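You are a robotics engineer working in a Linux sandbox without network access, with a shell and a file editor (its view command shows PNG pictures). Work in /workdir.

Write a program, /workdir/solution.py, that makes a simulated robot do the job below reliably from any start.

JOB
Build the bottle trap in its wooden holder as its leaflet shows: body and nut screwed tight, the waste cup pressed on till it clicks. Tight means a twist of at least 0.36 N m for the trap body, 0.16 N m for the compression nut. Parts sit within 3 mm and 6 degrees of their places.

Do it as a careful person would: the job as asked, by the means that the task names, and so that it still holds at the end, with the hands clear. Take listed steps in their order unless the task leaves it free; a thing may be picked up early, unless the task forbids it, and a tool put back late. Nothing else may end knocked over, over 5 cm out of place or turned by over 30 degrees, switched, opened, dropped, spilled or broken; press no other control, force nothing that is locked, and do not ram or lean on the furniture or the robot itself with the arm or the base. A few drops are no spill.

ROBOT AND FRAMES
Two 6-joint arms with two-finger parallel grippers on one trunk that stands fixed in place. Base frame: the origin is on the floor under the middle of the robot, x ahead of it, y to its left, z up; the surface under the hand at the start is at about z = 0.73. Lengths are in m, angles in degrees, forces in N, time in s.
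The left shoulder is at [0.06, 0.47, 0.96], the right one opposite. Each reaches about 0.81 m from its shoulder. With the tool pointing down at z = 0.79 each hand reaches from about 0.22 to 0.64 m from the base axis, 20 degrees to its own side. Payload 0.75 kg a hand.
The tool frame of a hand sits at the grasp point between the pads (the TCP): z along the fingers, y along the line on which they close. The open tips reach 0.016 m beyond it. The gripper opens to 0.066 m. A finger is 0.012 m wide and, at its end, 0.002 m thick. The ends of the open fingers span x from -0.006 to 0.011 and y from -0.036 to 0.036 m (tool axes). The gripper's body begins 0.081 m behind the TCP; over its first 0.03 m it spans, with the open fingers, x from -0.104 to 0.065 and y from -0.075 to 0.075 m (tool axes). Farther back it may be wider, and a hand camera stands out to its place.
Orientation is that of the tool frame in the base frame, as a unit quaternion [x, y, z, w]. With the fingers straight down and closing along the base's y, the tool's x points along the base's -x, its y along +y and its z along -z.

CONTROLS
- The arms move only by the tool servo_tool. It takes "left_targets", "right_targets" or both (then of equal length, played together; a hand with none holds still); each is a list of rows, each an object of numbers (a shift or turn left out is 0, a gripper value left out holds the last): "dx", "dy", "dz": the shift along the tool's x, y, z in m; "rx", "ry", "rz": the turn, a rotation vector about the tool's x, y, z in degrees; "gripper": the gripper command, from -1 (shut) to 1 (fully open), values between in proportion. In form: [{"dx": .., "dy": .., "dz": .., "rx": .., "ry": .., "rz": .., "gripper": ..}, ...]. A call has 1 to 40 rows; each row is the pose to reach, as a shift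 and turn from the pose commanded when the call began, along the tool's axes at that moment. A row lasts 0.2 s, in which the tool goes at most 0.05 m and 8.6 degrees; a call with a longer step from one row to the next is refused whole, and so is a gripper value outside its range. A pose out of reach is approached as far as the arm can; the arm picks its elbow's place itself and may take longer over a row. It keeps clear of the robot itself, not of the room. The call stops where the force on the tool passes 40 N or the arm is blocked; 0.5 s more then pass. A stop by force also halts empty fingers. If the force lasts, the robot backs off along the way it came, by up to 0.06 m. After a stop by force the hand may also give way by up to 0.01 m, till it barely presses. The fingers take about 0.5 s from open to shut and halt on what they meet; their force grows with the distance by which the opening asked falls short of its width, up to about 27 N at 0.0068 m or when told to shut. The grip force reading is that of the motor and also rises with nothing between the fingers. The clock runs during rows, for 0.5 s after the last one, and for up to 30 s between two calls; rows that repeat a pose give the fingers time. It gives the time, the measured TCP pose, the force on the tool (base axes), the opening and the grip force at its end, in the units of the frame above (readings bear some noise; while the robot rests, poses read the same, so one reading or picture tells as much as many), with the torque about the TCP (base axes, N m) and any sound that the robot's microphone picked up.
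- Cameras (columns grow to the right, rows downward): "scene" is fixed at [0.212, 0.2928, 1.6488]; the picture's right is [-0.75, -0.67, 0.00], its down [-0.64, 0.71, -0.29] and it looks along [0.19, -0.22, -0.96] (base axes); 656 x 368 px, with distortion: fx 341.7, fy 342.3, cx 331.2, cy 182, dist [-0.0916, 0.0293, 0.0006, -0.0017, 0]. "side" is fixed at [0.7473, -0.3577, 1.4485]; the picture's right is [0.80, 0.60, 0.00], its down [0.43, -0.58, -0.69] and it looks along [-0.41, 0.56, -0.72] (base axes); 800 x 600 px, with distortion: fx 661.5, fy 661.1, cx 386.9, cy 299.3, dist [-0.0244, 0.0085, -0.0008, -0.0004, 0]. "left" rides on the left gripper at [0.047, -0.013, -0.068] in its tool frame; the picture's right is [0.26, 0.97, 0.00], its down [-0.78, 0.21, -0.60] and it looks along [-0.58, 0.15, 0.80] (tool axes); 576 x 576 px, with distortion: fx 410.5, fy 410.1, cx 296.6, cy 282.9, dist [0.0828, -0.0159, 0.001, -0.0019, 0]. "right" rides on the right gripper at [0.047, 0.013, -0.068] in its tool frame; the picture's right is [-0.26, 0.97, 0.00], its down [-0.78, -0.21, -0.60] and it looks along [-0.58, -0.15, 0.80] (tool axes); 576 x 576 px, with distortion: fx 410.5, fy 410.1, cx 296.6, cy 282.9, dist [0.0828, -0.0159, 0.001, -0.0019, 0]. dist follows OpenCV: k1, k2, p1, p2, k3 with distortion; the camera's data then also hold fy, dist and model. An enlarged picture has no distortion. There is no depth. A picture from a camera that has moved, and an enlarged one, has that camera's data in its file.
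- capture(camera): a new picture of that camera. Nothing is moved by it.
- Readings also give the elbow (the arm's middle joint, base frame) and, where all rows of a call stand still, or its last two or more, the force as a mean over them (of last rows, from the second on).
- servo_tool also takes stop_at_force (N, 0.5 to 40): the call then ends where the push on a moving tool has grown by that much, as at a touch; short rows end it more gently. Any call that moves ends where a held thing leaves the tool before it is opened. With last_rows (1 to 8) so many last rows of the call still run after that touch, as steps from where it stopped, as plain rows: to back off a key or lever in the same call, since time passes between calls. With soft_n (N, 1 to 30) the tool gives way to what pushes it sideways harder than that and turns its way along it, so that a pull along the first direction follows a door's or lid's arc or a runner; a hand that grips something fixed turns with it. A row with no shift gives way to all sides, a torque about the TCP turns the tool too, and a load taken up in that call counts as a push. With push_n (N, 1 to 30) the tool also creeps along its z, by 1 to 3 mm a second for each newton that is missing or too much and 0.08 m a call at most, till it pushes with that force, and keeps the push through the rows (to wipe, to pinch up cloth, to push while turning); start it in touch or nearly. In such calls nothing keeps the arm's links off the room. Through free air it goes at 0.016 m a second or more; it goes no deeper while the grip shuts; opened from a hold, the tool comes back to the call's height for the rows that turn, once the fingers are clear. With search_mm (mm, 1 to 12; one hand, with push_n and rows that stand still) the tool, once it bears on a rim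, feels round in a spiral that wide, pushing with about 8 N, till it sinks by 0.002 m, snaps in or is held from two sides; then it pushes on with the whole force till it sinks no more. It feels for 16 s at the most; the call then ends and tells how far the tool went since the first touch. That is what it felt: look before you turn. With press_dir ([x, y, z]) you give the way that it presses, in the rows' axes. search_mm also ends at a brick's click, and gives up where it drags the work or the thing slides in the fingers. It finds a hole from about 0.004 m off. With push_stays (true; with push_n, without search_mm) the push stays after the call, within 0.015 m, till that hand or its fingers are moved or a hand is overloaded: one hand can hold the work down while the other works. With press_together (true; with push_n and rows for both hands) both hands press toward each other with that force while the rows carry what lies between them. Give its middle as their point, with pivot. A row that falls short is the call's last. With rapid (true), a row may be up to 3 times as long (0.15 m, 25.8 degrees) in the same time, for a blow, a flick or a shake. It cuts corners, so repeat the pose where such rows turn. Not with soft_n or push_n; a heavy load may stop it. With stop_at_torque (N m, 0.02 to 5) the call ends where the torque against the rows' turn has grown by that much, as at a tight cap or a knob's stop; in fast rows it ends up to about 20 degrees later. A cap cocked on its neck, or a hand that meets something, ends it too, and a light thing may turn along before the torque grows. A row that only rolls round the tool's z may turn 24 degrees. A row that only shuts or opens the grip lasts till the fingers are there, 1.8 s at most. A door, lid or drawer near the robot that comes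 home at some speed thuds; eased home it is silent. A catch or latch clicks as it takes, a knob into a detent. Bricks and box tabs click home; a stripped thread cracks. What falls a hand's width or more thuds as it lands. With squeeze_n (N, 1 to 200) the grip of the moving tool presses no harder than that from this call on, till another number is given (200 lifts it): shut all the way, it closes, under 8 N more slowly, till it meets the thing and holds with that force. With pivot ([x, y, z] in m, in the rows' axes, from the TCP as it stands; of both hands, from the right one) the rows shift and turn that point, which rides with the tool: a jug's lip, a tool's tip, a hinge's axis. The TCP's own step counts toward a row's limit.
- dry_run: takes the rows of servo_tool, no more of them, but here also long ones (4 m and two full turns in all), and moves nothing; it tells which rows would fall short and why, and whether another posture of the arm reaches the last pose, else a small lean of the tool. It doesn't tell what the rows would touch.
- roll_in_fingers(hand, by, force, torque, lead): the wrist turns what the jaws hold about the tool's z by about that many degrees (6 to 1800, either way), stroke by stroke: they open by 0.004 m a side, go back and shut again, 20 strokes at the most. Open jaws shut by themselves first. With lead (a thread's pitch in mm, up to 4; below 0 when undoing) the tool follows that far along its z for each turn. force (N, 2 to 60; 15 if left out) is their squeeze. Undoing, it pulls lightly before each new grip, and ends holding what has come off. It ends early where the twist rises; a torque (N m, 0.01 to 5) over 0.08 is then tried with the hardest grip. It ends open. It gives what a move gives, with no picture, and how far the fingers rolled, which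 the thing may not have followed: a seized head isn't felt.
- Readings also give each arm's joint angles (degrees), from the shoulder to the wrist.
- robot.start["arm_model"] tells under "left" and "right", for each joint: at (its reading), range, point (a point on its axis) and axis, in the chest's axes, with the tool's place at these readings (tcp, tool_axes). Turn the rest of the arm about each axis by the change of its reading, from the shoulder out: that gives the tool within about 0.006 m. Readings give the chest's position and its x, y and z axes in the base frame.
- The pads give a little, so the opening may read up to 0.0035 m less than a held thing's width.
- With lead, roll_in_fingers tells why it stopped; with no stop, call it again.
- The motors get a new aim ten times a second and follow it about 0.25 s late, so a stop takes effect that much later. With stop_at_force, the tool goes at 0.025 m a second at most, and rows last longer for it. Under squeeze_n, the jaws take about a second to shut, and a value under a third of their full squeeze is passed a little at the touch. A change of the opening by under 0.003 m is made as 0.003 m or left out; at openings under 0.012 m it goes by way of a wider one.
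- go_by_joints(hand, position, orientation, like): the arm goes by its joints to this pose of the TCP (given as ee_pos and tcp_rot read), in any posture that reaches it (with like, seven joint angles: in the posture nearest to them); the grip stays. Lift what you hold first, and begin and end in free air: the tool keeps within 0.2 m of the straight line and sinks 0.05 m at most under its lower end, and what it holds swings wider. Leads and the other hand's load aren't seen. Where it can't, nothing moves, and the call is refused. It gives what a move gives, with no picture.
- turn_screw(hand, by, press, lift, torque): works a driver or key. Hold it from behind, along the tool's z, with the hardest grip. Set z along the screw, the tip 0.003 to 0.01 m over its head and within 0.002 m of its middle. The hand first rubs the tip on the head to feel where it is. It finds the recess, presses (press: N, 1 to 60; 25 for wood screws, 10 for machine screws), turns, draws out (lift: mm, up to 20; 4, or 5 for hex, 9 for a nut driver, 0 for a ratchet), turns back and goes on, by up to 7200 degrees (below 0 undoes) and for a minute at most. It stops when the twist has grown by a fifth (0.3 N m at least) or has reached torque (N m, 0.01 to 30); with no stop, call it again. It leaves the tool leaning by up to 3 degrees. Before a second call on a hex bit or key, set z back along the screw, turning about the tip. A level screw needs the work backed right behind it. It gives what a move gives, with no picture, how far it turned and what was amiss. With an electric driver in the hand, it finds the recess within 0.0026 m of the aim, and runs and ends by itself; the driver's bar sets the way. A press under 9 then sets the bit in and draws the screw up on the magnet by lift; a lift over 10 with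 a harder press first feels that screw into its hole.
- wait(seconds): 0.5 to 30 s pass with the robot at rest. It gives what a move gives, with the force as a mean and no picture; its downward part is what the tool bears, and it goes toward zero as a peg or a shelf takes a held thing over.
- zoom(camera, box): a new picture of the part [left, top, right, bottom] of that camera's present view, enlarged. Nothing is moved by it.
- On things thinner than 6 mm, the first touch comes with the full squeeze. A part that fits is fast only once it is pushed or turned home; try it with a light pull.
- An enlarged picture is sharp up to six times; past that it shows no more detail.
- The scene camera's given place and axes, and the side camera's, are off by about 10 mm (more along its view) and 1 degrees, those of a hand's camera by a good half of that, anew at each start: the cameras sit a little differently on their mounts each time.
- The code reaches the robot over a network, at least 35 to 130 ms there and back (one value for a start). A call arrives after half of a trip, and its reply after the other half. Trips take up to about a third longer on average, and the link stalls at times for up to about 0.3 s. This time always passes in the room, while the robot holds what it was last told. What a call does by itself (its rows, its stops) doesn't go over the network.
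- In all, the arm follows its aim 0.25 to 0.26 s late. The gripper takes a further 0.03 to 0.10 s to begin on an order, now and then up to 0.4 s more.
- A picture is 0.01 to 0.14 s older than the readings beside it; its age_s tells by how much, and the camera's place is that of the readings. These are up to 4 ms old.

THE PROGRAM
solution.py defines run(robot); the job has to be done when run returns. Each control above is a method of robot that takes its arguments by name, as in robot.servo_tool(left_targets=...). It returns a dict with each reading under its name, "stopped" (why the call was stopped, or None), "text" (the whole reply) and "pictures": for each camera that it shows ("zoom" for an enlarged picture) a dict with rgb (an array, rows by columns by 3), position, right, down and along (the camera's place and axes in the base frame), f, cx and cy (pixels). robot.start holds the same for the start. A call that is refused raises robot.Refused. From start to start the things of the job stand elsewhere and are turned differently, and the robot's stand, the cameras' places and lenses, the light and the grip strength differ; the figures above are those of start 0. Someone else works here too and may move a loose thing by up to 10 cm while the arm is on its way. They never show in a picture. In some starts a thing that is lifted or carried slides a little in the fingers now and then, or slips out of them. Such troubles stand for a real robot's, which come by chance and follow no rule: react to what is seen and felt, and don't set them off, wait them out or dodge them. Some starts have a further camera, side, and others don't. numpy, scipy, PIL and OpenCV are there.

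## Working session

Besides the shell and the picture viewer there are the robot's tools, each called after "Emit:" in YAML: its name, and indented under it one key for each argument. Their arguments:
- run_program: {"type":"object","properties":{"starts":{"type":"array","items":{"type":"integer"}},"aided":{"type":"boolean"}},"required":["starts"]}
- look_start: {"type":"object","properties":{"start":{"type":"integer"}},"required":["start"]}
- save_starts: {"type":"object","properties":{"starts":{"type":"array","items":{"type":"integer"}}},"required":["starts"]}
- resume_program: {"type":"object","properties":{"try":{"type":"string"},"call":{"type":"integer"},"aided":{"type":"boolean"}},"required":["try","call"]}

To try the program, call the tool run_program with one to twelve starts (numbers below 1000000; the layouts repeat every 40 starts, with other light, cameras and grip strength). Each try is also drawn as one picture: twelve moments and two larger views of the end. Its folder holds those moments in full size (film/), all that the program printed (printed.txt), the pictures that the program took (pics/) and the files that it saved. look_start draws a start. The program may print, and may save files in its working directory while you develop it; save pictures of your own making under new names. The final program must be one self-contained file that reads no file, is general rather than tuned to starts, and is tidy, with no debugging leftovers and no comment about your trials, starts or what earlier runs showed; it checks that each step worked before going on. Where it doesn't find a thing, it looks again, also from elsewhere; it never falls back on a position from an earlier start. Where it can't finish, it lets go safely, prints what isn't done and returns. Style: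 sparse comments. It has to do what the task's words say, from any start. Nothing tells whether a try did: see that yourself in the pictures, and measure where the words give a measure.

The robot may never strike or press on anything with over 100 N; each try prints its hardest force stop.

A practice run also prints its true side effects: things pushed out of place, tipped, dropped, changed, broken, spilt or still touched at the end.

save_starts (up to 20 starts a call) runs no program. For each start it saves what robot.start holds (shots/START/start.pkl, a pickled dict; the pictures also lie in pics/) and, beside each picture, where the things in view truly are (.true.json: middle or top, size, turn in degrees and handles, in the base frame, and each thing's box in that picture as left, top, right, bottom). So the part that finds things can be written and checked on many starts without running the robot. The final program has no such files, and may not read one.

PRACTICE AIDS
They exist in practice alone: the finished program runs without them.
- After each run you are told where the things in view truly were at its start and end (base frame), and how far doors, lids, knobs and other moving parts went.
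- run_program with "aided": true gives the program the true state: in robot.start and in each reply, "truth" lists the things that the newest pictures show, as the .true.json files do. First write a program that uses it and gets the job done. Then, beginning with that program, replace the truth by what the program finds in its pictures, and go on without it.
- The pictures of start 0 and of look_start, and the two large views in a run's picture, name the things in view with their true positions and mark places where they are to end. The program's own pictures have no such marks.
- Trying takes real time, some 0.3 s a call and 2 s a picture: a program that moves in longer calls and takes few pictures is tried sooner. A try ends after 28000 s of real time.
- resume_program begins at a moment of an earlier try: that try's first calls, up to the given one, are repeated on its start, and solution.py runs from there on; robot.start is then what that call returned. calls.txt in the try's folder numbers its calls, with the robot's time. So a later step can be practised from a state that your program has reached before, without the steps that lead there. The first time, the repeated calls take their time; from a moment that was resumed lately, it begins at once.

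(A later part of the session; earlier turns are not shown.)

```bash
cd /workdir; cat src/p2_arm.py src/p3_hand.py
```

```text
from p0_geo import *


# -------------------------------------------------------------------- arms

class Arm:
    """One arm: kinematics with a learnt error model, and motion that allows for joint friction."""

    JOINTS = [0, 1, 3, 4, 5, 6]
    # joint offsets, sag, base shift and turn, camera shift and turn
    SPREAD = np.r_[np.array([0.5, 0.5, 0.5, 3, 1.5, 1]) * DEG, [0.3 * DEG] * 3, 20 * MM, 20 * MM, 6 * MM, 0.1 * DEG, 0.1 * DEG, 2 * DEG,
                   [0.5 * MM] * 3, [0.4 * DEG] * 3]

    def __init__(self, robot, side):
        self.robot, self.side = robot, side
        self.sign = 1 if side == 'left' else -1
        model = robot.start['arm_model'][side]
        points = apply(pose(np.array(robot.start['chest axes']).T, robot.start['chest position']),
                       np.vstack([model['point'], model['tcp']]))
        self.shoulder = points[1]
        self.upper, self.fore, self.hand = (norm(points[b] - points[a]) for a, b in ((1, 3), (3, 5), (5, 7)))
        rise = points[3] - points[1]
        self.mirror = np.where([1, 0, 0, 1, 0, 1], -np.sign(model['axis'][0][2]), 1)
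        waist, pitch = np.radians(model['at'][:2]) * self.mirror[:2]
        self.bend = np.arctan2(rise[0] * np.cos(waist) - rise[1] * np.sin(waist), rise[2]) - pitch
        self.limits = np.radians(model['range'])[self.JOINTS]
        self.error = np.zeros(len(self.SPREAD))
        right, along = np.array([0.2564 * self.sign, 0.9666, 0]), np.array([-0.5779, 0.1531 * self.sign, 0.8016])
        self.mount = pose(Rotation.from_matrix(np.c_[right, np.cross(along, right), along]).as_matrix(),
                          [0.0476, -0.0126 * self.sign, -0.0683])
        self.sightings, self.sounds = [], ''
        self.trim = np.zeros(6)
        self.read(robot.start)
        self.sync()

    # kinematics

    def chain(self, q):
        """Elbow, wrist and tool frames of the ideal arm."""
        q = np.moveaxis(np.asarray(q), -1, 0)
        elbow = shift(*self.shoulder) @ spin(2, -q[0]) @ spin(1, q[1] + self.bend) @ shift(z=self.upper)
        wrist = elbow @ spin(1, q[2] - self.bend) @ shift(z=self.fore) @ spin(2, -q[3])
        return elbow, wrist, wrist @ spin(1, q[4]) @ spin(2, -q[5]) @ shift(z=self.hand)

    def ideal(self, q):
        return self.chain(q)[2]

    def ideal_joints(self, T):
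        w = T[..., :3, 3] - self.hand * T[..., :3, 2] - self.shoulder
        d = norm(w, axis=-1)
        knee = np.arccos(np.clip((d ** 2 - self.upper ** 2 - self.fore ** 2) / (2 * self.upper * self.fore), -1, 1))
        q0, q2 = -heading(w), knee + self.bend
        q1 = (np.arccos(w[..., 2] / d) - self.bend
              - np.arctan2(self.fore * np.sin(knee), self.upper + self.fore * np.cos(knee)))
        R = spin(1, -q1 - q2) @ spin(2, q0) @ T
        return np.stack([q0, q1, q2, -heading(R[..., 2]), lean_of(R), -np.arctan2(R[..., 2, 1], -R[..., 2, 0])], -1)

    def levers(self, q):
        """How far out the elbow, the wrist and the tool are from the shoulder."""
        out = spin(2, -np.asarray(q)[..., 0])[..., :3, 0]
        return [((T[..., :3, 3] - self.shoulder) * out).sum(-1) for T in self.chain(q)]

    def offsets(self, q, error):
        e, w, t = self.levers(q)
        zero = 0 * e
        return error[:6] + np.stack([zero, error[6] * (e + w + t), error[7] * (w + t - 2 * e), zero,
                                     error[8] * 3 * (t - w), zero], -1)

    def stand(self, error):
        return shift(*self.shoulder) @ twist(error[9:15]) @ shift(*-self.shoulder)

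    def tool_at(self, q, error=None):
        error = self.error if error is None else error
        return self.stand(error) @ self.ideal(q + self.offsets(q, error))

    def joints_for(self, T):
        q = self.ideal_joints(inv(self.stand(self.error)) @ T)
        return q - self.offsets(q, self.error)

    def reaches(self, q, margin=1.5 * DEG):
        inside = ((q > self.limits[:, 0] + margin) & (q < self.limits[:, 1] - margin)).all(-1)
        return (inside & (q[..., 2] > self.bend + 14 * DEG) & (q[..., 2] < 140 * DEG) & (np.abs(q[..., 3]) < 110 * DEG)
                & (q[..., 4] > 8 * DEG))

    def jacobian(self, q, point=(0, 0, 0)):
        T = self.ideal(q + np.vstack([np.zeros(6), 1e-6 * np.eye(6)])) @ shift(*point)
        return np.c_[T[1:, :3, 3] - T[0, :3, 3], rotvec(T[1:, :3, :3] @ T[0, :3, :3].T)].T / 1e-6

    @property
    def tool(self):
        return self.tool_at(self.q)

    @property
    def camera(self):
        return self.mount @ twist(self.error[15:])

    def calibrate(self, loose=False):
        """Fits the error model to all sightings; loose: the camera's place on the hand is not yet known."""
        q, seen, place, weight = (np.array(column) for column in zip(*self.sightings))
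        spread = self.SPREAD.copy()
        spread[15:18] *= 12 if loose else 1

        def misfit(x):
            error = x * spread
            D = inv(place) @ self.tool_at(q, error) @ self.mount @ twist(error[15:]) @ inv(seen) @ place
            return np.r_[np.einsum('nij,nj->ni', weight, untwist(D)).ravel(), x]

        self.error = least_squares(misfit, self.error / spread, loss='soft_l1' if loose else 'cauchy').x * spread

    # readings

    def read(self, reply):
        self.reply = reply
        self.sounds += str(reply.get('heard', ''))
        self.width = reply[self.side + '_grip_width']
        T = pose(Rotation.from_quat(reply[self.side + '_tcp_rot']).as_matrix(), reply[self.side + '_ee_pos'])
        q = np.radians(reply[self.side + '_joint angles'])[self.JOINTS] * self.mirror
        F, scale = self.ideal(q), np.r_[[0.15 * MM] * 3, [0.05 * DEG] * 3]
        J = self.jacobian(q) / scale[:, None]
        gap = np.r_[T[:3, 3] - F[:3, 3], rotvec(T[:3, :3] @ F[:3, :3].T)] / scale
        self.q = q + np.linalg.solve(J.T @ J + np.eye(6) / (0.05 * DEG) ** 2, J.T @ gap)
        return reply

    # motion

    def friction(self, q):
        """How far the command has to lead each joint to move it backward (row 0) or forward (row 1)."""
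        e, w, t = self.levers(q)
        side = 0.39 * np.sin(q[1] + q[2]) * np.sin(q[3]) * np.sin(q[4])
        back = [-0.17, -0.6 - 2.6 * e - 3.1 * w, -0.8, side - 0.18, -0.25 - 1.5 * (t - w), -0.2]
        forth = [0.15, 0.44 - 0.9 * e - 0.55 * w - 0.5 * t, 0.04, side + 0.18, 0.25 - 1.5 * (t - w), 0.2]
        return np.radians([back, forth]) + self.trim

    def sync(self):
        """Sets the command afresh, in the middle of the friction band: it drifts, and a stop leaves it unknown."""
        self.aim = self.q + self.friction(self.q).mean(0)
        T = self.ideal(self.aim)
        with suppress(self.robot.Refused):
            self.read(self.robot.go_by_joints(hand=self.side, position=T[:3, 3].tolist(),
                                              orientation=Rotation.from_matrix(T[:3, :3]).as_quat().tolist(),
                                              like=np.insert(self.q * self.mirror / DEG, 2, 0).tolist()))

    def row_size(self, path):
        """How many rows each step of a joint path is worth."""
        T = self.ideal(path)
        steps = untwist(inv(T[:-1]) @ T[1:])
        return np.maximum(norm(steps[:, :3], axis=1) / (45 * MM), norm(steps[:, 3:], axis=1) / (8.2 * DEG))

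    def send(self, aims, grip=None):
        """Plays joint commands as rows of servo_tool."""
        aims = np.vstack([self.aim, aims])
        aims = np.vstack([np.linspace(a, b, int(size) + 2)[1:]
                          for a, b, size in zip(aims, aims[1:], self.row_size(aims))])
        for first in range(0, len(aims), 40):
            steps = untwist(inv(self.ideal(self.aim)) @ self.ideal(aims[first:first + 40]))
            rows = [dict(zip(('dx', 'dy', 'dz', 'rx', 'ry', 'rz'), np.r_[d[:3], d[3:] / DEG].tolist())) for d in steps]
            if grip is not None:
                rows = [dict(row, gripper=float(np.clip(grip / 0.033 - 1, -1, 1))) for row in rows]
            reply = self.read(self.robot.servo_tool(**{self.side + '_targets': rows}))
            self.aim = aims[first + len(rows) - 1].copy()
            halt = reply['stopped'] or next((key for key in reply if key.startswith(self.side + ' hand')), None)
            if halt:
                self.sync()
                raise Trouble('the %s arm was stopped: %s' % (self.side, halt))

    def follow(self, path, grip=None):
        """Takes the joints along a path, the command leading each by its friction."""
        at, lead, way, aims = self.q.copy(), self.aim - self.q, np.zeros(6), []
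        for q in path:
            moving = np.abs(q - at) > 0.04 * DEG
            way = np.where(moving, np.sign(q - at), way)
            band = self.friction(q)
            wanted = np.where(way > 0, band[1], np.where(way < 0, band[0], np.clip(lead, *band)))
            if np.abs(wanted - lead).max() > 0.5 * DEG:
                aims += [at + (lead + wanted) / 2, at + wanted]
            lead, at = wanted, np.where(moving, q, at)
            aims.append(at + lead)
        self.send(aims + aims[-1:], grip)

    def line(self, T, step=15 * MM, grip=None):
        A = self.tool
        count = int(max(norm(T[:3, 3] - A[:3, 3]) / step, norm(rotvec(T[:3, :3] @ A[:3, :3].T)) / (5 * DEG))) + 1
        self.follow(self.joints_for(np.array([between(A, T, (k + 1) / count) for k in range(count)])), grip)

    def paced(self, path, slowness=1):
        """Points of a fine joint path that lie a row apart."""
        sizes = np.maximum(1.25 * self.row_size(path), np.abs(np.diff(path, axis=0)).max(1) / (9 * DEG))
        gone = np.r_[0, np.cumsum(sizes * slowness + 1e-9)]
        stops = np.linspace(0, gone[-1], int(gone[-1]) + 2)[1:]
        return np.array([np.interp(stops, gone, joint) for joint in path.T]).T
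from p1_vision import *
from p2_arm import *


# ------------------------------------------------------------------- hands

OPEN = 66 * MM
LEAD = 2 * MM
JAM = 0.45
TIPS = np.array([3.6, 0, 14.7]) * MM
PADS = shift(*TIPS)


def screwed(T, centre, angles):
    """A pose after clockwise turns down the thread about an upright axis."""
    poses = shift(*centre) @ spin(2, -angles) @ shift(*-centre) @ T
    poses[..., 2, 3] -= LEAD * angles / (2 * np.pi)
    return poses


def frame_in(lens, camera, point, radius):
    """The zoom box that shows a ball round a point."""
    size, X = np.array(lens['rgb'].shape[1::-1]), apply(inv(camera), point)
    half = size / 2 * np.clip(2 * radius * lens['f'] / X[2] / size.min(), 1 / 6, 1)
    middle = np.clip(X[:2] / X[2] * lens['f'] + [lens['cx'], lens['cy']], half, size - half)
    return np.r_[middle - half, middle + half].tolist()


class Hand(Arm):
    """An arm with its gripper and camera."""

    STIFFNESS = np.array([118, 126, 196, 33, 86, 20.0])

    def __init__(self, robot, side):
        super().__init__(robot, side)
        self.lens, self.load, self.backdrop = robot.start['pictures'][side], None, None

    def look(self, point=None, radius=None, screens=()):
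        camera = self.tool @ self.camera
        if point is None:
            picture = self.robot.capture(camera=self.side)['pictures'][self.side]
        else:
            box = frame_in(self.lens, camera, point, radius)
            picture = self.robot.zoom(camera=self.side, box=box)['pictures']['zoom']
        view = View(picture, camera, [(finger_solids(self.width), self.tool)] + list(screens))
        view.backdrop = self.backdrop = view.backdrop if self.backdrop is None else self.backdrop
        return view

    def find_mount(self, views):
        """Places the camera on the hand by where it sees the open fingers."""
        rgb = np.median([view.rgb for view in views], 0).astype(np.uint8)
        view = View(dict({key: self.lens[key] for key in ('position', 'right', 'down', 'along', 'f', 'cx', 'cy')},
                         rgb=rgb), self.camera)
        spread = [5 * MM] * 3 + [0.5 * DEG] * 3
        found = max((search(view, finger_outline(self.width), shift(z=z * MM), spread, 10 * MM)
                     for z in range(-12, 13, 3)), key=lambda found: found.score)
        self.mount = inv(found.pose) @ self.camera if found.score > 0.8 else self.camera
        self.error[15:] = 0

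    def sight(self, q, view, found, place):
        """Notes where the camera was, from its view of a fixed thing whose place is known."""
        seen = place @ inv(found.pose) @ view.camera
        cover = inv(found.information + np.eye(6)) + np.diag([0.2 * MM] * 3 + [0.08 * DEG] * 3) ** 2
        self.sightings.append((q, seen, place, np.linalg.cholesky(inv(cover)).T))

    def grip(self, width):
        self.relax()
        self.send([self.aim] * 2, width)

    def relax(self):
        """Centres the command in the friction band, so that the arm doesn't creep."""
        middle = self.q + self.friction(self.q).mean(0)
        self.send([(self.aim + middle) / 2, middle])

    def miss(self, T, point):
        return apply(self.tool, point) - apply(T, point)

    def steer(self, T, point, weights=(1, 1, 1)):
        """Goes to a pose nearby, and trims the command by what is still missing there."""
        self.line(T)
        gap = np.r_[-self.miss(T, point) * weights, rotvec(T[:3, :3] @ self.tool[:3, :3].T)]
        J = self.jacobian(self.q, point)
        self.trim = np.clip(self.trim + 0.3 * np.linalg.solve(J.T @ J + 1e-3 * np.eye(6), J.T @ gap),
                            -0.5 * DEG, 0.5 * DEG)

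    def settle(self, T, point=TIPS, within=0.6 * MM, slack=2.5 * MM, tries=6):
        """Centres a point of the tool over its place in a pose; its height is corrected only beyond some slack."""
        for _ in range(tries):
            miss = self.miss(T, point)
            off = abs(miss[2]) > slack
            if norm(miss[:2]) < within and not off:
                break
            self.steer(shift(z=np.clip(miss[2] - 0.4 * MM, -0.7 * slack, 0.4 * slack)) @ T, point, (1, 1, 0.5 * off))

    def lower(self, T, point=TIPS, step=2.5 * MM, patience=3, feel=0.0):
        """Lets the tool down to a pose in small steps; where it is held up, it feels about. Returns what is left."""
        lowest, stalls = self.miss(T, point)[2], 0
        while lowest > 0 and stalls < patience:
            aside = feel * np.sqrt(max(stalls - 1, 0)) * np.array([np.cos(2.4 * stalls), np.sin(2.4 * stalls)])
            height = max(lowest - step, -0.5 * MM) - min(stalls, 3) * MM
            self.steer(shift(*aside, height) @ T, point, (1, 1, 0))
            height = self.miss(T, point)[2]
            lowest, stalls = min(lowest, height), 0 if height < lowest - 0.7 * MM else stalls + 1
        return lowest

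    def bear_down(self, T, force):
        """Presses the fingertips down with a force, keeping them in line with a pose."""
        q = self.joints_for(shift(z=self.miss(T, TIPS)[2]) @ T)
        lead, band = -force * self.jacobian(q, TIPS)[2] / self.STIFFNESS, self.friction(q)
        lead += band.mean(0) + np.clip(lead / (0.3 * DEG), -1, 1) * (band[1] - band[0]) / 2
        self.send(np.linspace(self.aim, q + lead, 4)[[1, 2, 3, 3]])
        return norm(self.reply[self.side + '_wrist_force'])

    def twist(self):
        """The clockwise torque of the last joint."""
        wrench = np.r_[self.reply[self.side + '_wrist_force'], self.reply[self.side + '_torque']]
        return self.jacobian(self.q)[:, 5] @ wrench

    def wind(self, T, centre, angle, free, step, torque):
        """Turns a gripped screw part till it resists, in small steps past a free angle. Returns angle and torque."""
        gone = reached = 0
        while gone < angle and reached <= torque:
            loose = gone + 15 * DEG < free
            last, gone = gone, min(gone + (15 * DEG if loose else step), angle)
            angles = np.linspace(last, gone, int((gone - last) / (6 * DEG)) + 2)[1:]
            self.follow(self.joints_for(screwed(T, centre, angles)))
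            reached = self.twist()
            if loose and reached < JAM:
                reached = 0
        return gone, reached
```

```bash
cd /workdir; cat src/p5_plan.py
```

```text
from p4_survey import *


# ---------------------------------------------------------------- planning

TURNS = spin(2, np.arange(36) * 10 * DEG)
BACK = 45 * MM


class Hold:
    """A way to hold a part (mm): pads at a height on its axis or aside on its wall, fingers pitched from the axis."""

    def __init__(self, height, width, pitches, aside=0, frame=np.eye(4)):
        self.height, self.width, self.opening = height * MM, width * MM, min(width * MM + 12 * MM, OPEN)
        self.pitches = np.radians(np.array(pitches))
        rise = 5 * np.abs(np.sin(self.pitches)) * bool(aside)
        poses = [[TURNS @ shift(0, side * aside * MM, (height + up) * MM) @ spin(1, np.pi - pitch)
                  for side in ((1, -1) if aside else (1,))] for pitch, up in zip(self.pitches, rise)]
        self.poses = frame @ np.reshape(poses, (len(pitches), -1, 4, 4)) @ inv(PADS)


def backed(T, distance=BACK):
    """Tool poses drawn back along the fingers, or straight up where the camera is on the lower side."""
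    way = unit(np.stack([np.minimum(T[..., 2, 0], 0), 0 * T[..., 2, 1], np.minimum(T[..., 2, 2], -0.4)], -1))
    T = T.copy()
    T[..., :3, 3] += distance * np.einsum('...ij,...j->...i', T[..., :3, :3], way)
    return T


def pitches(least, most):
    return [pitch for pitch in range(-most, most + 1, 10) if abs(pitch) >= least]


# The first hold of each part is the one by which it is fitted; the others serve to set it down elsewhere.
HOLDS = {'bowl': [Hold(51.5, 49, range(20, 71, 10)), Hold(51.5, 49, range(-70, 11, 10)), Hold(30, 54.3, pitches(90, 150))],
         'bowl seal': [Hold(2.5, 4.3, pitches(0, 30), 27.35)],
         'body': [Hold(73.5, 41.8, pitches(0, 70)), Hold(73.5, 41.8, pitches(80, 90)), Hold(9, 59.2, pitches(90, 160)),
                  Hold(45, 35, pitches(0, 80), frame=OUTLET)],
         'tube': [Hold(94, 32, pitches(0, 70)), Hold(45, 32, pitches(50, 130)), Hold(15, 32, pitches(110, 180))],
         'tube seal': [Hold(3.2, 4.1, pitches(0, 30), 18.45)],
         'nut': [Hold(13, 53.4, pitches(0, 60)), Hold(12, 53.4, pitches(70, 150))],
         'cup': [Hold(33, 60, pitches(0, 60)), Hold(7.5, 39, pitches(80, 150))],
         'strainer': [Hold(23.5, 13.7, pitches(0, 40)), Hold(24.5, 13.7, pitches(50, 90)), Hold(5.6, 47, pitches(70, 130))]}

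# Other leans (degrees) in which a part can be let go, so that it ends upright or on its side.
SIDEWAYS = {'bowl': (84.2,), 'nut': (90,), 'cup': (68.2, 85), 'strainer': (30, 50)}

NECK, BARREL, KNURL = Hold(73.5, 41.8, pitches(0, 30)), Hold(48, 58, pitches(0, 30)), Hold(13, 53.4, pitches(0, 30))
STRADDLES = {'bowl seal': Hold(63, 52, pitches(0, 30)), 'tube seal': Hold(108, 35.5, pitches(0, 30))}
POKE = Hold(42, 0, pitches(0, 20))

# Each part's place: the thing it goes onto, and the heights on that thing (mm) at which the part's foot is
# when the two meet, when it comes to rest, and when it is home.
Seat = namedtuple('Seat', 'on mouth rest home')
SEATS = {'bowl': Seat('holder', 24, 8.5, 8.5), 'bowl seal': Seat('bowl', 60, 43.8, 43.8),
         'body': Seat('bowl', 60, 52.7, 47.5), 'tube': Seat('body', 80, 15.3, 15.3),
         'tube seal': Seat('tube', 105, 67.8, 67.8), 'nut': Seat('tube', 84, 59.5, 54.5),
         'cup': Seat('tube', 105, 92.5, 91), 'strainer': Seat('cup', 37, 23.4, 23.4)}

# The leaflet has the outlet on the right, and the body gets tight 913 degrees after its thread takes.
OUTLET_AT_FIRST = (-90 + 913) * DEG
OUTLET_AMISS = 20


def hand_balls(opening, sign):
    """Balls (x, y, z, radius) that stand for a gripper in the tool frame."""
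    balls = []
    for back in (0, 5, 11, 18, 26, 35, 45, 56, 68, 80):
        t, margin = min(back / 68, 1), min(back / 12, 2.5)
        xs, ys = np.linspace(-1.5 - 24 * t, 8.5 + 16 * t, 2 if back < 20 else 3), (6 * t, 2.5 + 0.42 * back)
        balls += [(x, side * (opening / MM / 2 + y), 16.3 - back, margin) for x in xs for y in ys for side in (-1, 1)]
    balls += [(x, y, z, 12) for x in (-31, 24) for y in np.linspace(-69, 69, 9) for z in (-75, -102)]
    balls += [(-3, y, z, 12) for y in (-69, 69) for z in (-75, -102)]
    balls += [(x, -13 * sign, z, 15) for x in (40, 52) for z in (-75, -88)]
    balls += [(x, y, z, 14) for x, z in ((-64, -108), (-88, -103), (-105, -118), (-100, -138)) for y in (-16, 0, 16)]
    return np.array(balls + [(0, 0, z, 46) for z in (-135, -165, -195)]) * MM


class Planner(World):
    """Finds poses and ways in which an arm keeps clear of the things."""

    def gaps(self, hand, q, opening, but=(), load=None):
        """For each posture, how far the arm and its load (name, pose in the tool) stay from each thing."""
        balls = hand_balls(opening, hand.sign)
        if load:
            balls = np.vstack([balls, np.pad(apply(load[1], CORNERS[load[0]][::3]), ((0, 0), (0, 1)))])
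        elbow, wrist, _ = (T[:, None, :3, 3] for T in hand.chain(q))
        forearm = apply(hand.stand(hand.error), wrist + np.linspace(0, 0.6, 5)[:, None] * (elbow - wrist))
        P = np.concatenate([apply(hand.tool_at(q), balls[:, :3]), forearm], 1)
        radius = np.r_[balls[:, 3], [45 * MM] * 5]
        unseen = np.abs(P[..., 1] - self.things['holder'][1, 3]) > 0.44
        gaps = {'table': (P[..., 2] - radius - TABLE - 0.11 * unseen).min(1),
                'platform': (np.maximum(P[..., 0] - hand.error[9] - 0.188, P[..., 2] - 0.842) - radius).min(1)}
        for name in self.things.keys() - set(but):
            offset = P - apply(self.things[name], MIDDLE[name])
            near = np.einsum('ijk,ijk->ij', offset, offset) < (RADIUS[name] + radius + 40 * MM) ** 2
            each = np.ones(near.shape)
            each[near] = self.gap(P[near], name)
            gaps[name] = (each - radius).min(1)
        return gaps

    def clearance(self, hand, q, opening=OPEN, but=(), load=None):
        return np.min(list(self.gaps(hand, q, opening, but, load).values()), 0)

    def costs(self, hand, tools, opening, but, lift=0.0):
        """How awkward each tool pose is, also when drawn back or lifted; inf if it is impossible."""
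        shape, tools = tools.shape[:-2], tools.reshape(-1, 4, 4)
        stages = [tools, backed(tools, BACK / 2), backed(tools)] + [shift(z=lift) @ tools] * (lift > 0)
        q = hand.joints_for(np.array(stages))
        able = hand.reaches(q).all(0) & (np.ptp(q, axis=0).max(1) < 50 * DEG)
        stretch, wrist = (q[..., 2].min(0) - hand.bend) / DEG, q[..., 4].min(0) / DEG
        cost = (np.maximum(40 - stretch, 0) / 18) ** 2 + (np.maximum(42 - wrist, 0) / 16) ** 2
        cost += (q[0, :, 3] / (110 * DEG)) ** 2 + (q[0, :, 5] / (160 * DEG)) ** 8 + np.exp(q[0, :, 1] / DEG / 2 - 33.5)
        for stage in q:
            if able.any():
                for name, gap in self.gaps(hand, stage[able], opening, but).items():
                    least, ample = (0.2 * MM, 4 * MM) if name in ('table', 'seal rest') else (2 * MM, 12 * MM)
                    cost[able] += np.where(gap < least, np.inf, 3 * (np.maximum(ample - gap, 0) / (10 * MM)) ** 2)
                able &= np.isfinite(cost)
        return np.where(able, cost, np.inf).reshape(shape)

    def seat(self, name, height):
        """The upright pose of a part at a height (mm) on the thing that it goes onto."""
        turn = heading(self.things['holder'][:3, 0]) + OUTLET_AT_FIRST * (name == 'body')
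        return shift(*apply(self.things[SEATS[name].on], height * MM * UP)) @ spin(2, turn)

    def seat_costs(self, hand, name, grasps):
        seat = SEATS[name]
        height = seat.mouth if name in SEALS else seat.rest
        return self.costs(hand, self.seat(name, height) @ grasps, HOLDS[name][0].opening, (name, seat.on),
                          (seat.mouth - height + 25) * MM)

    def fitting_costs(self, name):
        """For each hand and grasp, how awkward it is to bring a part to its seat."""
        hold, tables = HOLDS[name][0], []
        for hand in self.hands:
            as_held = self.seat_costs(hand, name, hold.poses)
            turned = np.sort(as_held.reshape(len(hold.pitches), -1, 36))[..., 5 if name == 'bowl' else 1].repeat(36, 1)
            cost = np.minimum(as_held, turned + OUTLET_AMISS) if name == 'body' else turned
            tables.append(cost + (hold.pitches[:, None] / (45 * DEG)) ** 2)
        return tables

    def best_grasp(self, name, T, hold, onward, but=()):
        """The cheapest (cost, hand, hold, grasp) for a part at T, given each hand's costs of going on from there."""
        options = []
        for hand, later in zip(self.hands, onward):
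            cost = later + np.zeros(hold.poses.shape[:2])
            able = np.isfinite(cost) & ((T @ hold.poses)[..., 2, 2] < -0.3)
            cost[~able] = np.inf
            if able.any():
                cost[able] += self.costs(hand, T @ hold.poses[able], hold.opening, [name, *but], BACK)
            options.append((cost.min(), hand, hold, hold.poses.reshape(-1, 4, 4)[cost.argmin()]))
        return min(options, key=lambda option: option[0])

    def grasp_on(self, name, hold, onward):
        """The best grasp on a part where it is; one that hangs on the stack is taken by its highest side."""
        T = self.things[name]
        if not self.stacked(name):
            return self.best_grasp(name, T, hold, onward)
        heights = (T @ hold.poses @ PADS)[..., 2, 3]
        return self.best_grasp(name, T, hold, [cost + (heights.max(1, keepdims=True) - heights) / MM for cost in onward],
                               [SEATS[name].on])

    def direct_grasp(self, name):
        return self.grasp_on(name, HOLDS[name][0], self.fitting_costs(name))

    def any_grasp(self, name):
        """The best grasp for moving a part: from above, and with the fingers toward the part's foot if that can be."""
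        def awkward(hold):
            return 2 + 2 * (self.things[name] @ hold.poses)[..., 2, 2] + 1.5 * (1 + hold.poses[..., 2, 2]) ** 2

        return min((self.grasp_on(name, hold, [awkward(hold)] * 2) for hold in HOLDS[name]), key=lambda option: option[0])

    @contextmanager
    def foreseeing(self, name, toward):
        """Builds the stack in thought until it is a part's turn, with the outlet toward a point."""
        things = dict(self.things)
        for part in PARTS[:PARTS.index(name)]:
            if part not in self.fixed:
                T = self.seat(part, SEATS[part].home)
                self.things[part] = shift(*T[:3, 3]) @ spin(2, heading(toward - T[:3, 3]))
        try:
            yield
        finally:
            self.things = things

    def in_the_way(self, name):
        """Whether a part lies so near the holder that the growing stack would hit it or wall it in."""
        T = self.things[name]
        if norm((apply(T, MIDDLE[name]) - self.things['holder'][:3, 3])[:2]) > 0.15:
            return False
        with self.foreseeing(name, apply(T, MIDDLE[name])):
            P = apply(T, CORNERS[name])
            P = np.vstack([P, (P + np.roll(P, 16, 0)) / 2])
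            hit = any(self.gap(P, part).min() < 12 * MM for part in PARTS[:PARTS.index(name)] if part not in self.fixed)
            later = self.any_grasp(name)[0]
        return hit or later > self.any_grasp(name)[0] + 3

    def free_spots(self, name):
        """Places on the table with room for a part, the roomiest first."""
        centre = self.things['holder'][:3, 3]
        x, y = np.mgrid[0.3:0.62:0.015, -0.24:0.241:0.015]
        P = np.c_[x.ravel(), y.ravel() + centre[1], 0 * x.ravel() + TABLE]
        room = np.min([self.gap(P + z * UP, other) for other in self.things if other != name
                       for z in (5 * MM, 25 * MM, 60 * MM)] + [norm(P - centre, axis=1) - 70 * MM], 0)
        while room.max() > RADIUS[name] + 5 * MM:
            k = room.argmax()
            yield P[k], room[k] - RADIUS[name]
            room[norm(P - P[k], axis=1) < 50 * MM] = 0

    def station(self, hand, name, grasp, opening):
        """The best place on the table for a held part, and one from which it can be fitted if there is such."""
        tips = apply(grasp, hand_balls(opening, hand.sign)[:8, :3])

        def options_at(spot, room, rests):
            for rest in rests:
                turning = lean_of(rest) > DEG or name == 'body'
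                rolls = TURNS[::18] if turning and name != 'body' else TURNS[:1]
                places = (shift(*spot) @ TURNS[::3, None] @ rest @ rolls).reshape(-1, 4, 4)
                drop = np.clip(TABLE + MM - apply(places, tips)[..., 2].min(1), 0, 12 * MM)
                places[:, 2, 3] += drop
                cost = self.costs(hand, places @ grasp, opening, [name], BACK) + drop / MM + max(0, 2 - room / (20 * MM))
                cost += lean_of(rest) + 4 * (lean_of(rest) > DEG and name in SIDEWAYS)
                yield from ((cost[k], places[k]) for k in np.argsort(cost)[:8 if turning else 1] if cost[k] < np.inf)

        def options(rests):
            return sum(islice(filter(None, (list(options_at(*spot, rests)) for spot in self.free_spots(name))), 6), [])

        def total(option):
            with self.foreseeing(name, option[1][:3, 3]):
                return option[0] + min(self.best_grasp(name, option[1], HOLDS[name][0], onward)[0], 50)

        plumb = resting(name, lean_of(grasp @ spin(1, np.pi)) / DEG, -heading(grasp[:3, 2]) / DEG)
        choice = (options([rest for rest, _ in RESTS[name]] + [resting(name, lean) for lean in SIDEWAYS.get(name, ())])
                  or options([plumb]))
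        if not choice:
            raise Trouble('there is no place to set the %s down' % name)
        with self.foreseeing(name, hand.shoulder):
            onward = self.fitting_costs(name)
        return min(choice, key=total)[1]

    def stroke(self, name, hold, span, allowed=True):
        """The best (hand, grasp, angle) for turning a part of the stack clockwise by up to span steps of 10 degrees."""
        best = np.inf, None, None, None
        for hand in self.hands:
            tools = shift(*self.things[name][:3, 3]) @ spin(2, heading(self.things[name][:3, 0])) @ hold.poses
            cost, q = self.costs(hand, tools, hold.opening, [name]), hand.joints_for(tools)
            cost += (hold.pitches[:, None] / (25 * DEG)) ** 2
            smooth = np.abs(q - np.roll(q, 1, 1)).max(2) < 30 * DEG
            total = np.where(allowed, cost, np.inf)
            for steps in range(1, span + 1):
                total = total + np.where(np.roll(smooth, steps - 1, 1), np.roll(cost, steps, 1), np.inf)
                pitch, turn = np.unravel_index(total.argmin(), total.shape)
                worth = total.min() / (steps + 1) + 1.2 * span / steps
                if worth < best[0]:
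                    best = worth, hand, hold.poses[pitch, turn], steps * 10 * DEG
        if best[1] is None:
            raise Trouble('no hand can turn the %s' % name)
        return best[1:]

    def route(self, hand, goal, opening):
        """Joint poses that lead to a goal over the things, slowly where there is little room."""
        low = np.maximum(hand.limits[:, 0] + DEG, [-9, -9, hand.bend + 12 * DEG, -9, 8 * DEG, -9])

        def exits(q):
            for back, rise in product((0, BACK), (0, 0.04, 0.08, 0.13, 0.2)):
                T = backed(hand.tool_at(q), back)
                stops = [T] * (back > 0) + [shift(z=rise) @ T] * (rise > 0)
                yield back + rise, [q] + [np.clip(hand.joints_for(S), low, hand.limits[:, 1] - DEG) for S in stops]

        best, but = (np.inf, None, None), hand.load[:1] if hand.load else ()
        for first, last in sorted(product(exits(hand.q), exits(goal)), key=lambda ways: ways[0][0] + ways[1][0]):
            corners = first[1] + last[1][::-1]
            path = np.vstack([np.linspace(a, b, int(np.abs(b - a).max() / (2.5 * DEG)) + 3)
                              for a, b in zip(corners, corners[1:])])
            gap = self.clearance(hand, path, opening, but, hand.load)
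            wanted = np.minimum(*(gap[k] + 0.08 * np.abs(path - path[k]).max(1) for k in (0, -1)))
            lack, danger = ((np.minimum(wanted, most) - gap).max() for most in (30 * MM, 6 * MM))
            if danger < 6 * MM and lack + 3 * danger < best[0]:
                best = lack + 3 * danger, path, gap
            if best[0] < 2 * MM:
                break
        if best[1] is None:
            raise Trouble('there is no clear way for the %s arm' % hand.side)
        return hand.paced(best[1], np.interp(best[2][1:], [10 * MM, 40 * MM], [3, 1]))

    def vantages(self, hand, point, distances, slants, lean, clear, count=1500):
        """Postures from which a hand's camera sees a point; slants and lean (degrees) bound sight line and fingers."""
        draw = np.random.default_rng(0).uniform
        R = pointing(draw(-np.pi, np.pi, count), draw(0, lean * DEG, count), draw(-np.pi, np.pi, count))
        sight = unit((R @ hand.camera)[:, :3, 2] + 0.35 * R[:, :3, 2])
        R[:, :3, 3] = point - sight * draw(*distances, count)[:, None] - (R @ hand.camera)[:, :3, 3]
        q, slant = hand.joints_for(R), np.arccos(-sight[:, 2]) / DEG
        q = q[hand.reaches(q, 10 * DEG) & (q[:, 4] > 25 * DEG) & (slant > slants[0]) & (slant < slants[1])]
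        return q[self.clearance(hand, q) > clear] if len(q) else q
```

```bash
cd /workdir; cat src/p6_job.py
```

```text
from p5_plan import *


# ---------------------------------------------------------------- handling

def spread_of(place, lean):
    return [place * MM] * 3 + [lean * DEG] * 2 + [1e-4]


def levelled(name, T):
    """Sets a part upright about its top if it leans too little for that to be measured well."""
    top = CORNERS[name][:, 2].max() * UP
    return T if lean_of(T) > 4 * DEG else shift(*apply(T, top)) @ spin(2, heading(T[:3, 0])) @ shift(*-top)


def cocked(name, T):
    """Guesses for a part that hangs aslant on a rim, given its level pose there."""
    rim = 0.8 * CORNERS[name][:, 1].max()
    return [T @ turn @ shift(rim) @ spin(1, -angle * DEG) @ shift(-rim - 1.5 * MM) @ inv(turn)
            for angle in (12, 27) for turn in TURNS[::4]]


class Handler(Planner):
    """Looks at parts, picks them up and puts them down."""

    def __init__(self, robot):
        super().__init__(robot)
        self.cleared = []
        self.hands = [Hand(robot, side) for side in ('left', 'right')]
        self.berths = {hand: hand.joints_for(shift(0.2, 0.66 * hand.sign, 1.05) @ pointing(55 * DEG * hand.sign, 0, 0))
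                       for hand in self.hands}

    def go(self, hand, goal, grip=None):
        if goal is not self.berths[hand]:
            self.park(but=hand)
        hand.trim = np.zeros(6)
        hand.follow(self.route(hand, goal, max(hand.width, grip or 0)), grip)

    def parked(self, hand):
        return np.abs(hand.q - self.berths[hand]).max() < 5 * DEG

    def park(self, but=None):
        for hand, berth in self.berths.items():
            if hand is not but and not self.parked(hand):
                self.go(hand, berth)
                hand.sync()

    def calibrate(self, hand):
        """Learns an arm's errors from views of the holder in many postures."""
        holder, shape, spread = self.things['holder'], SHAPES['holder'], [0.01] * 3 + [0.04] * 3
        middle, shots = apply(holder, 16 * MM * UP), []
        choice = self.vantages(hand, middle, (0.24, 0.3), (0, 53), 25, 80 * MM)
        q = choice[np.abs(choice - hand.q).sum(1).argmin()]
        tried = []
        while len(shots) < 9:
            if len(tried) > 15:
                raise Trouble('the %s camera does not find the holder' % hand.side)
            with suppress(Trouble):
                self.go(hand, q)
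                hand.relax()
                view = hand.look(screens=self.around('holder', holder))
                found = fit([view], shape, search(view, shape, holder, spread, 0.02 if shots else 0.06).pose, spread)
                if found.score > 0.6:
                    shots.append((hand.q, view))
                    hand.sight(hand.q, view, found, holder)
                    hand.calibrate(loose=True)
            tried.append(q)
            if len(shots) > 2:
                choice = self.vantages(hand, middle, (0.16, 0.26), (0, 53), 65, 45 * MM)
            q = choice[np.min([norm((choice - old) * [2, 2, 1.5, 1, 1.5, 0.6], axis=1) for old in tried], 0).argmax()]
        hand.sightings = []
        for q, view in shots:
            expected = view.camera @ inv(hand.tool_at(q) @ hand.camera) @ holder
            hand.sight(q, view, fit([view], shape, expected, spread, (5, 3)), holder)
        hand.find_mount([view for _, view in shots])
        hand.calibrate()

    def around(self, name, T):
        return [(SHAPES[other], place) for other, place in self.things.items()
                if other not in (name, 'leaflet') and norm(place[:3, 3] - T[:3, 3]) < 0.16]

    def see(self, hand, name, starts, spread, span, screens=None, turn=6, least=0.46):
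        """Fits a part in a new picture of a hand's camera, from the first of some guesses that matches well."""
        middles = np.array([apply(T, MIDDLE[name]) for T in starts])
        view = hand.look(middles.mean(0), RADIUS[name] + span + norm(np.ptp(middles, axis=0)) / 2,
                         self.around(name, starts[0]) if screens is None else screens)
        T, worth = identify(view, name, starts, spread, span, turn)
        if worth < least:
            raise Trouble('the %s is not where it was' % name)
        return T, view

    def check_load(self, hand):
        """Measures how a part sits in the fingers."""
        name, place = hand.load
        hand.relax()
        pivots = [PADS @ spin(1, angle * DEG) @ inv(PADS) for angle in (0, 8, -8, 18, -18, 30, -30)]
        T, view = self.see(hand, name, [hand.tool @ pivot @ place for pivot in pivots], spread_of(2, 3), 5 * MM, [])
        hand.load = name, inv(hand.tool) @ T
        return view

    def spot(self, hand, name, span):
        """Finds a resting part from close by; a loose one that is gone is forgotten."""
        T, stacked = self.things[name], self.stacked(name)
        spread = np.maximum(loose_spread(T, 2 * MM), [0, 0, 0, 0.02, 0.02, 0])
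        spread[5] = 1e-4
        starts = [T] if stacked else [shift(z=z * span) @ T for z in (0, 0.6, -0.6)]
        if not stacked:
            del self.things[name]
        self.things[name] = levelled(name, self.see(hand, name, starts, spread, span)[0])
        return self.things[name]

    def watch(self, point, distances, slants, clear, across=None):
        """Brings a camera to one place after another from which it sees a point, and yields its hand.

        across: a direction that it should see from aside and a little from the front."""
        used = []
        for hand in 2 * sorted(self.hands, key=lambda hand: norm(hand.tool[:3, 3] - point)):
            choice = self.vantages(hand, point, distances, slants, 45, clear)
            eyes = (hand.tool_at(choice) @ hand.camera)[:, :3, 3]
            fresh = np.all([norm(eyes - eye, axis=1) > 0.07 for eye in used + [point]], 0)
            if fresh.any():
                cost = norm((choice - hand.q) * [2, 2, 2, 1, 1, 0.5], axis=1)
                if across is not None:
                    cost += 20 * np.maximum(np.abs(unit(eyes - point) @ across - 0.3) - 0.25, 0)
                k = np.where(fresh, cost, np.inf).argmin()
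                used.append(eyes[k])
                self.go(hand, choice[k], OPEN)
                hand.relax()
                yield hand

    def examine(self, name, starts, spread, span, least=0.46):
        """Measures a part from aside, from other sides if need be; one that isn't there is forgotten."""
        T = self.things[name] = starts[0]
        for hand in islice(self.watch(apply(T, MIDDLE[name]), np.array([0.125, 0.165]) + 2.5 * span,
                                      (28, 53) if self.stacked(name) else (38, 55), 17 * MM + span,
                                      T[:3, 0] if name == 'body' else None), 3):
            with suppress(Trouble):
                self.things[name] = levelled(name, self.see(hand, name, starts, spread, span, turn=42, least=least)[0])
                return
        del self.things[name]
        raise Trouble('the %s is not where it should be' % name)

    def inspect(self, name):
        """Measures where a part is on the stack."""
        seat, T = SEATS[name], self.things[name]
        level = [shift(*self.seat(name, z)[:3, 3]) @ spin(2, heading(T[:3, 0]))
                 for z in np.linspace(seat.home, seat.mouth, int(seat.mouth - seat.home) // 4 + 2)]
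        self.examine(name, [T] + level + cocked(name, level[-1]), spread_of(2, 4), 3 * MM)

    def follow_up(self, name, views, least):
        """Looks closely at the places where some views may show a lost part, till it is found."""
        for T in list(islice(self.leads(views, name, least), 3)):
            middle = apply(T, MIDDLE[name])
            starts = [T] + [shift(*middle - apply(S, MIDDLE[name])) @ S for poses in attitudes(name) for S in poses]
            with suppress(Trouble):
                self.examine(name, starts, spread_of(4, 8), 20 * MM, 0.58)
                return True
            self.things.pop(name, None)
        return False

    def seek(self, name):
        """Looks for a lost part: on the table, on the stack, and then with the hands' cameras all over."""
        self.park()
        if self.follow_up(name, self.scene(self.overview(0.46)), 0.36):
            return
        if SEATS[name].on in self.fixed:
            self.things[name] = self.seat(name, SEATS[name].rest)
            with suppress(Trouble):
                return self.inspect(name)
            self.things.pop(name, None)
        for aside, x in product((0, 0.17, -0.17, 0.34, -0.34), (0.36, 0.58)):
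            with suppress(Trouble):
                point = np.array([x, self.things['holder'][1, 3] + aside, TABLE])
                for hand in islice(self.watch(point, (0.3, 0.36), (0, 35), 70 * MM), 1):
                    if self.follow_up(name, [hand.look(screens=self.screens())], 0.42):
                        return

    def locate(self, name):
        """Brings the places of the loose things up to date."""
        self.park()
        self.survey()
        for part in PARTS:
            if part not in self.things:
                self.seek(part)
        if name not in self.things:
            raise Trouble('the %s is nowhere to be seen' % name)

    def take(self, name, hand, hold, grasp):
        """Closes the fingers on a part where it rests."""
        self.go(hand, hand.joints_for(backed(self.things[name] @ grasp)), OPEN)
        for distance, span in ((15 * MM, 12 * MM), (10 * MM, 3 * MM)):
            hand.relax()
            T = self.spot(hand, name, span) @ grasp
            hand.line(backed(T, distance), grip=hold.opening)
        hand.settle(backed(T, 10 * MM), within=1.2 * MM)
        hand.line(backed(T, 3 * MM), 4 * MM)
        T = shift(z=-MM * (name in SEALS)) @ T
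        hand.lower(shift(z=0.8 * MM) @ T)
        hand.settle(T, within=1.3 * MM, slack=2 * MM, tries=3)
        hand.lower(shift(z=MM) @ T, patience=1)
        hand.grip(0)
        if abs(hand.width - hold.width + 1.2 * MM) > min(4 * MM, hold.width / 2):
            raise Trouble('the fingers missed the %s' % name)

    def pick(self, name, hand, hold, grasp):
        self.take(name, hand, hold, grasp)
        way = self.things[name][:3, 2] if self.stacked(name) else UP
        hand.load = name, inv(hand.tool) @ self.things.pop(name)
        hand.line(shift(*BACK * way) @ hand.tool, 8 * MM)
        self.check_load(hand)

    def release(self, hand):
        if hand.load:
            self.things[hand.load[0]], hand.load = hand.tool @ hand.load[1], None
        hand.grip(min(hand.width + 14 * MM, OPEN))
        hand.line(backed(hand.tool), 8 * MM)

    def set_down(self, hand):
        name, place = hand.load
        if name != 'body':
            place = place @ spin(2, heading(inv(place)[:3, 1]) - np.pi / 2)
        T = self.station(hand, name, inv(place), min(hand.width + 14 * MM, OPEN)) @ inv(place)
        self.go(hand, hand.joints_for(shift(z=25 * MM) @ T))
        hand.line(shift(z=6 * MM) @ T, 6 * MM)
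        hand.lower(T)
        self.release(hand)
        if not self.usual(name):
            del self.things[name]

    def move_aside(self, name):
        """Sets a part down in a better place, or else the nearest one that can be taken."""
        loose = [part for part in PARTS if part in self.things and part not in self.fixed]
        for part in sorted(loose, key=lambda part: norm(self.things[part][:3, 3] - self.things[name][:3, 3]))[:3]:
            cost, hand, hold, grasp = self.any_grasp(part)
            if cost < np.inf:
                self.pick(part, hand, hold, grasp)
                return self.set_down(hand)
        raise Trouble('no hand can take the %s' % name)

    def let_go(self):
        """Frees the hands after a step that failed."""
        for hand in self.hands:
            if hand.load:
                hand.grip(0)
                if hand.width < 1.2 * MM:
                    hand.load = None
                else:
                    with suppress(Trouble):
                        hand.line(shift(z=20 * MM) @ hand.tool, 8 * MM)
                        self.check_load(hand)
                    self.set_down(hand)
            elif not self.parked(hand):
                with suppress(Trouble):
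                    self.release(hand)


# --------------------------------------------------------------------- job

class Builder(Handler):
    """Builds the trap part by part."""

    def prepare(self):
        for hand, berth in self.berths.items():
            hand.follow(hand.paced(np.linspace(hand.q, berth)))
        self.first_survey()
        for hand in self.hands:
            self.calibrate(hand)

    def carry(self, name):
        """Takes a part from where it rests and sets it on the stack."""
        for relay in range(5):
            crowding = [part for part in PARTS[PARTS.index(name) + 1:]
                        if part in self.things and part not in self.cleared and self.in_the_way(part)]
            if name == 'bowl' and not crowding and not self.stacked(name):
                self.examine(name, [self.things[name]], spread_of(4, 2), 12 * MM)  # its hexagon shows only from aside
            cost, hand, hold, grasp = self.direct_grasp(name)
            if cost < 14 + 10 * relay and not crowding:
                self.pick(name, hand, hold, grasp)
                self.insert(hand)
                self.release(hand)
                return self.inspect(name)
            self.move_aside((crowding or [name])[0])
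            self.cleared += crowding[:1]
            self.locate(name)
        raise Trouble('no hand can bring the %s to its seat' % name)

    def insert(self, hand):
        name, place = hand.load
        seat = SEATS[name]
        turns = TURNS[::6] if name == 'bowl' else TURNS
        cost = self.seat_costs(hand, name, turns @ inv(place))
        cost[1:] += OUTLET_AMISS * (name == 'body')
        if cost.min() == np.inf:
            raise Trouble('the %s sits badly in the fingers' % name)

        def tool(height):
            T = self.seat(name, height) @ turn @ inv(hand.load[1])
            return T, apply(hand.load[1], 21 * MM * UP * (name == 'nut'))

        turn = turns[cost.argmin()]
        self.go(hand, hand.joints_for(tool(seat.mouth + 25)[0]))
        for angle in (0, 4, -4, 0, 8, -8) if name == 'bowl' else (0, 0, 0, 0):
            turn = turns[cost.argmin()] @ spin(2, angle * DEG)
            self.check_load(hand)
            hand.line(tool(seat.mouth + 7)[0], 6 * MM)
            hand.settle(*tool(seat.mouth + 6))
            if (self.hover if name in SEALS else self.feel_in)(hand, tool, seat):
                return
            hand.line(tool(seat.mouth + 15)[0], 6 * MM)
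        raise Trouble('the %s does not go in' % name)

    def feel_in(self, hand, tool, seat):
        if hand.lower(*tool(seat.mouth - 4), patience=9, feel=0.6 * MM) > 1.5 * MM:
            return False
        hand.lower(*tool(min(seat.rest + 5, seat.mouth - 4)), step=5 * MM, patience=6, feel=0.6 * MM)
        return hand.lower(*tool(seat.rest + 0.5)) < 2.5 * MM

    def hover(self, hand, tool, seat):
        """Centres a seal just over its neck, by pictures that show both, so that it can drop on."""
        for attempt in range(6):
            view = self.check_load(hand)
            neck = self.things[seat.on]
            view.screens += [(SHAPES[hand.load[0]], hand.tool @ hand.load[1])] + self.around(seat.on, neck)
            found = fit([view], SHAPES[seat.on], neck, spread_of(0.8, 0.3))
            if found.score > 0.5:
                self.things[seat.on] = levelled(seat.on, found.pose)
            miss = hand.miss(*tool(seat.mouth + 4))
            if abs(miss[2]) < 2 * MM and norm(miss[:2]) < (0.55 + 0.07 * attempt) * MM:
                return True
            hand.settle(*tool(seat.mouth + 4), within=0.45 * MM, slack=1.5 * MM, tries=4)
        return False

    def seating(self, name):
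        """A part's height on the thing that it goes onto and how far it is off the axis (mm), and its tilt (degrees)."""
        T = inv(self.things[SEATS[name].on]) @ self.things[name]
        return T[2, 3] / MM, norm(apply(T, MIDDLE[name] * UP)[:2]) / MM, lean_of(T) / DEG

    def started(self, name):
        """Whether a part has entered its seat."""
        seat, (height, aside, tilt) = SEATS[name], self.seating(name)
        if name in SEALS:
            highest = height + SHAPES[name][0].outline[0, 0] / MM * np.sin(tilt * DEG)
            return aside < 4 if highest < seat.mouth - 1.5 else aside < 2 and tilt < 11
        return height < seat.rest + 3.5 and aside < 5 and tilt < 8

    def home(self, name):
        height, aside, tilt = self.seating(name)
        return abs(height - SEATS[name].home) < 2.3 and aside < 4 and tilt < (13 if name in SEALS else 5)

    def screw(self, name, hold, travel, free, step, torque, allowed=True):
        """Turns a part clockwise, stroke by stroke, till it resists with a torque. Returns the torque reached."""
        hand, grasp, angle = self.stroke(name, hold, min(27, round(travel / (10 * DEG))), allowed)
        self.take(name, hand, hold, grasp)
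        T, centre = self.things[name] @ grasp, self.things[name][:3, 3]
        while True:
            gone, reached = hand.wind(shift(z=-0.5 * MM) @ T, centre, angle, free, step, torque)
            self.things[name], travel, free = screwed(self.things[name], centre, gone), travel - gone, free - gone
            if reached > torque or travel < 25 * DEG:
                self.release(hand)
                return reached
            hand.grip(hold.opening)
            T = shift(z=-LEAD * gone / (2 * np.pi)) @ T
            hand.follow(hand.joints_for(screwed(T, centre, np.r_[np.arange(gone, 0, -7 * DEG), 0])))
            hand.settle(T, within=MM, tries=4)
            hand.grip(0)

    def tighten(self, name):
        """Runs a part down its thread, then draws it up in small steps, the body by its wide barrel."""
        first, last, aim, enough = (NECK, BARREL, 0.58, 0.48) if name == 'body' else (KNURL, KNURL, 0.38, 0.3)
        free = min((self.seating(name)[0] - SEATS[name].home - 0.8) * MM / LEAD * 360, 820) * DEG
        reached = self.screw(name, first, 1100 * DEG, free, 4 * DEG, 0.25)
        self.inspect(name)
        if reached < 0.25 or not self.home(name):
            raise Trouble('the %s does not run down its thread' % name)
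        beside_outlet = np.abs(last.poses[..., 0, 1]) < 0.4
        if self.screw(name, last, 30 * DEG, 0, 2.5 * DEG, aim, beside_outlet | (name == 'nut')) < enough:
            raise Trouble('the %s is not tight' % name)

    def reach_onto(self, name, hold, askew=0, but=()):
        """Sets the fingertips just over a part of the stack. askew: a cost for each way to turn them."""
        T = shift(*apply(self.things[name], hold.height * UP) - hold.height * UP)
        cost, hand, _, grasp = self.best_grasp(name, T, hold, [askew + (hold.pitches[:, None] / (20 * DEG)) ** 2] * 2, but)
        if cost == np.inf:
            raise Trouble('no hand reaches the %s' % name)
        T = T @ grasp
        self.go(hand, hand.joints_for(shift(z=25 * MM) @ T), hold.width)
        hand.line(shift(z=5 * MM) @ T, 6 * MM)
        hand.settle(shift(z=4 * MM) @ T)
        return hand, T

    def slide_down(self, name):
        """Pushes a seal down its neck with a fingertip on either side, one of them where it is highest."""
        seat, hold = SEATS[name], STRADDLES[name]
        askew = 40 * np.abs(hold.poses[..., :2, 0] @ self.things[name][:2, 2])
        hand, T = self.reach_onto(seat.on, hold, askew, [name])
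        depth = hold.height - (seat.home + 2) * MM - CORNERS[name][:, 2].max()
        if hand.lower(shift(z=-6 * MM) @ T, patience=6, feel=0.8 * MM) < 2 * MM:
            hand.lower(shift(z=-depth) @ T, step=4 * MM)
        hand.grip(hand.width + 6 * MM)
        hand.line(shift(z=25 * MM) @ T, 8 * MM)

    def clicked(self):
        return any(word in hand.sounds for hand in self.hands for word in ('snap', 'click'))

    def press_home(self, name):
        """Presses on the hub of the cup, harder and harder, till it clicks."""
        if self.clicked():
            return
        hand, T = self.reach_onto(name, POKE)
        hand.lower(shift(z=-12 * MM) @ T, step=5 * MM)
        hand.lower(shift(z=-20 * MM) @ T, patience=2)
        for force in range(3, 30, 2):
            if hand.bear_down(T, force) > 33 or self.clicked():
                break
        hand.relax()
        hand.line(shift(z=25 * MM) @ T, 8 * MM)
        if not self.clicked():
            raise Trouble('the %s has not clicked' % name)

    def fit_part(self, name):
        if self.stacked(name):
            self.inspect(name)
        else:
            self.locate(name)
        if not self.started(name):
            self.carry(name)
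            if not self.started(name):
                raise Trouble('the %s has missed its seat' % name)
        finish = {'body': self.tighten, 'nut': self.tighten, 'cup': self.press_home}.get(name)
        if finish or (name in SEALS and not self.home(name)):
            (finish or self.slide_down)(name)
            self.inspect(name)
        if not self.home(name):
            raise Trouble('the %s is not home' % name)
        self.fixed.append(name)
        for hand in self.hands:
            hand.sounds = ''

    def persist(self, tries, step, *args):
        """Tries a step till it works, freeing the hands after each failure."""
        for attempt in range(tries):
            try:
                if attempt:
                    self.let_go()
                step(*args)
                return True
            except (Trouble, self.robot.Refused) as trouble:
                print('Trouble:', trouble)
        return False


def run(robot):
    job = Builder(robot)
    if job.persist(3, job.prepare) and all(job.persist(10, job.fit_part, name) for name in PARTS):
        print('The trap is built.')
    else:
        print('Not fitted:', ', '.join(name for name in PARTS if name not in job.fixed))
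    job.persist(2, job.let_go)
    job.persist(2, job.park)
```

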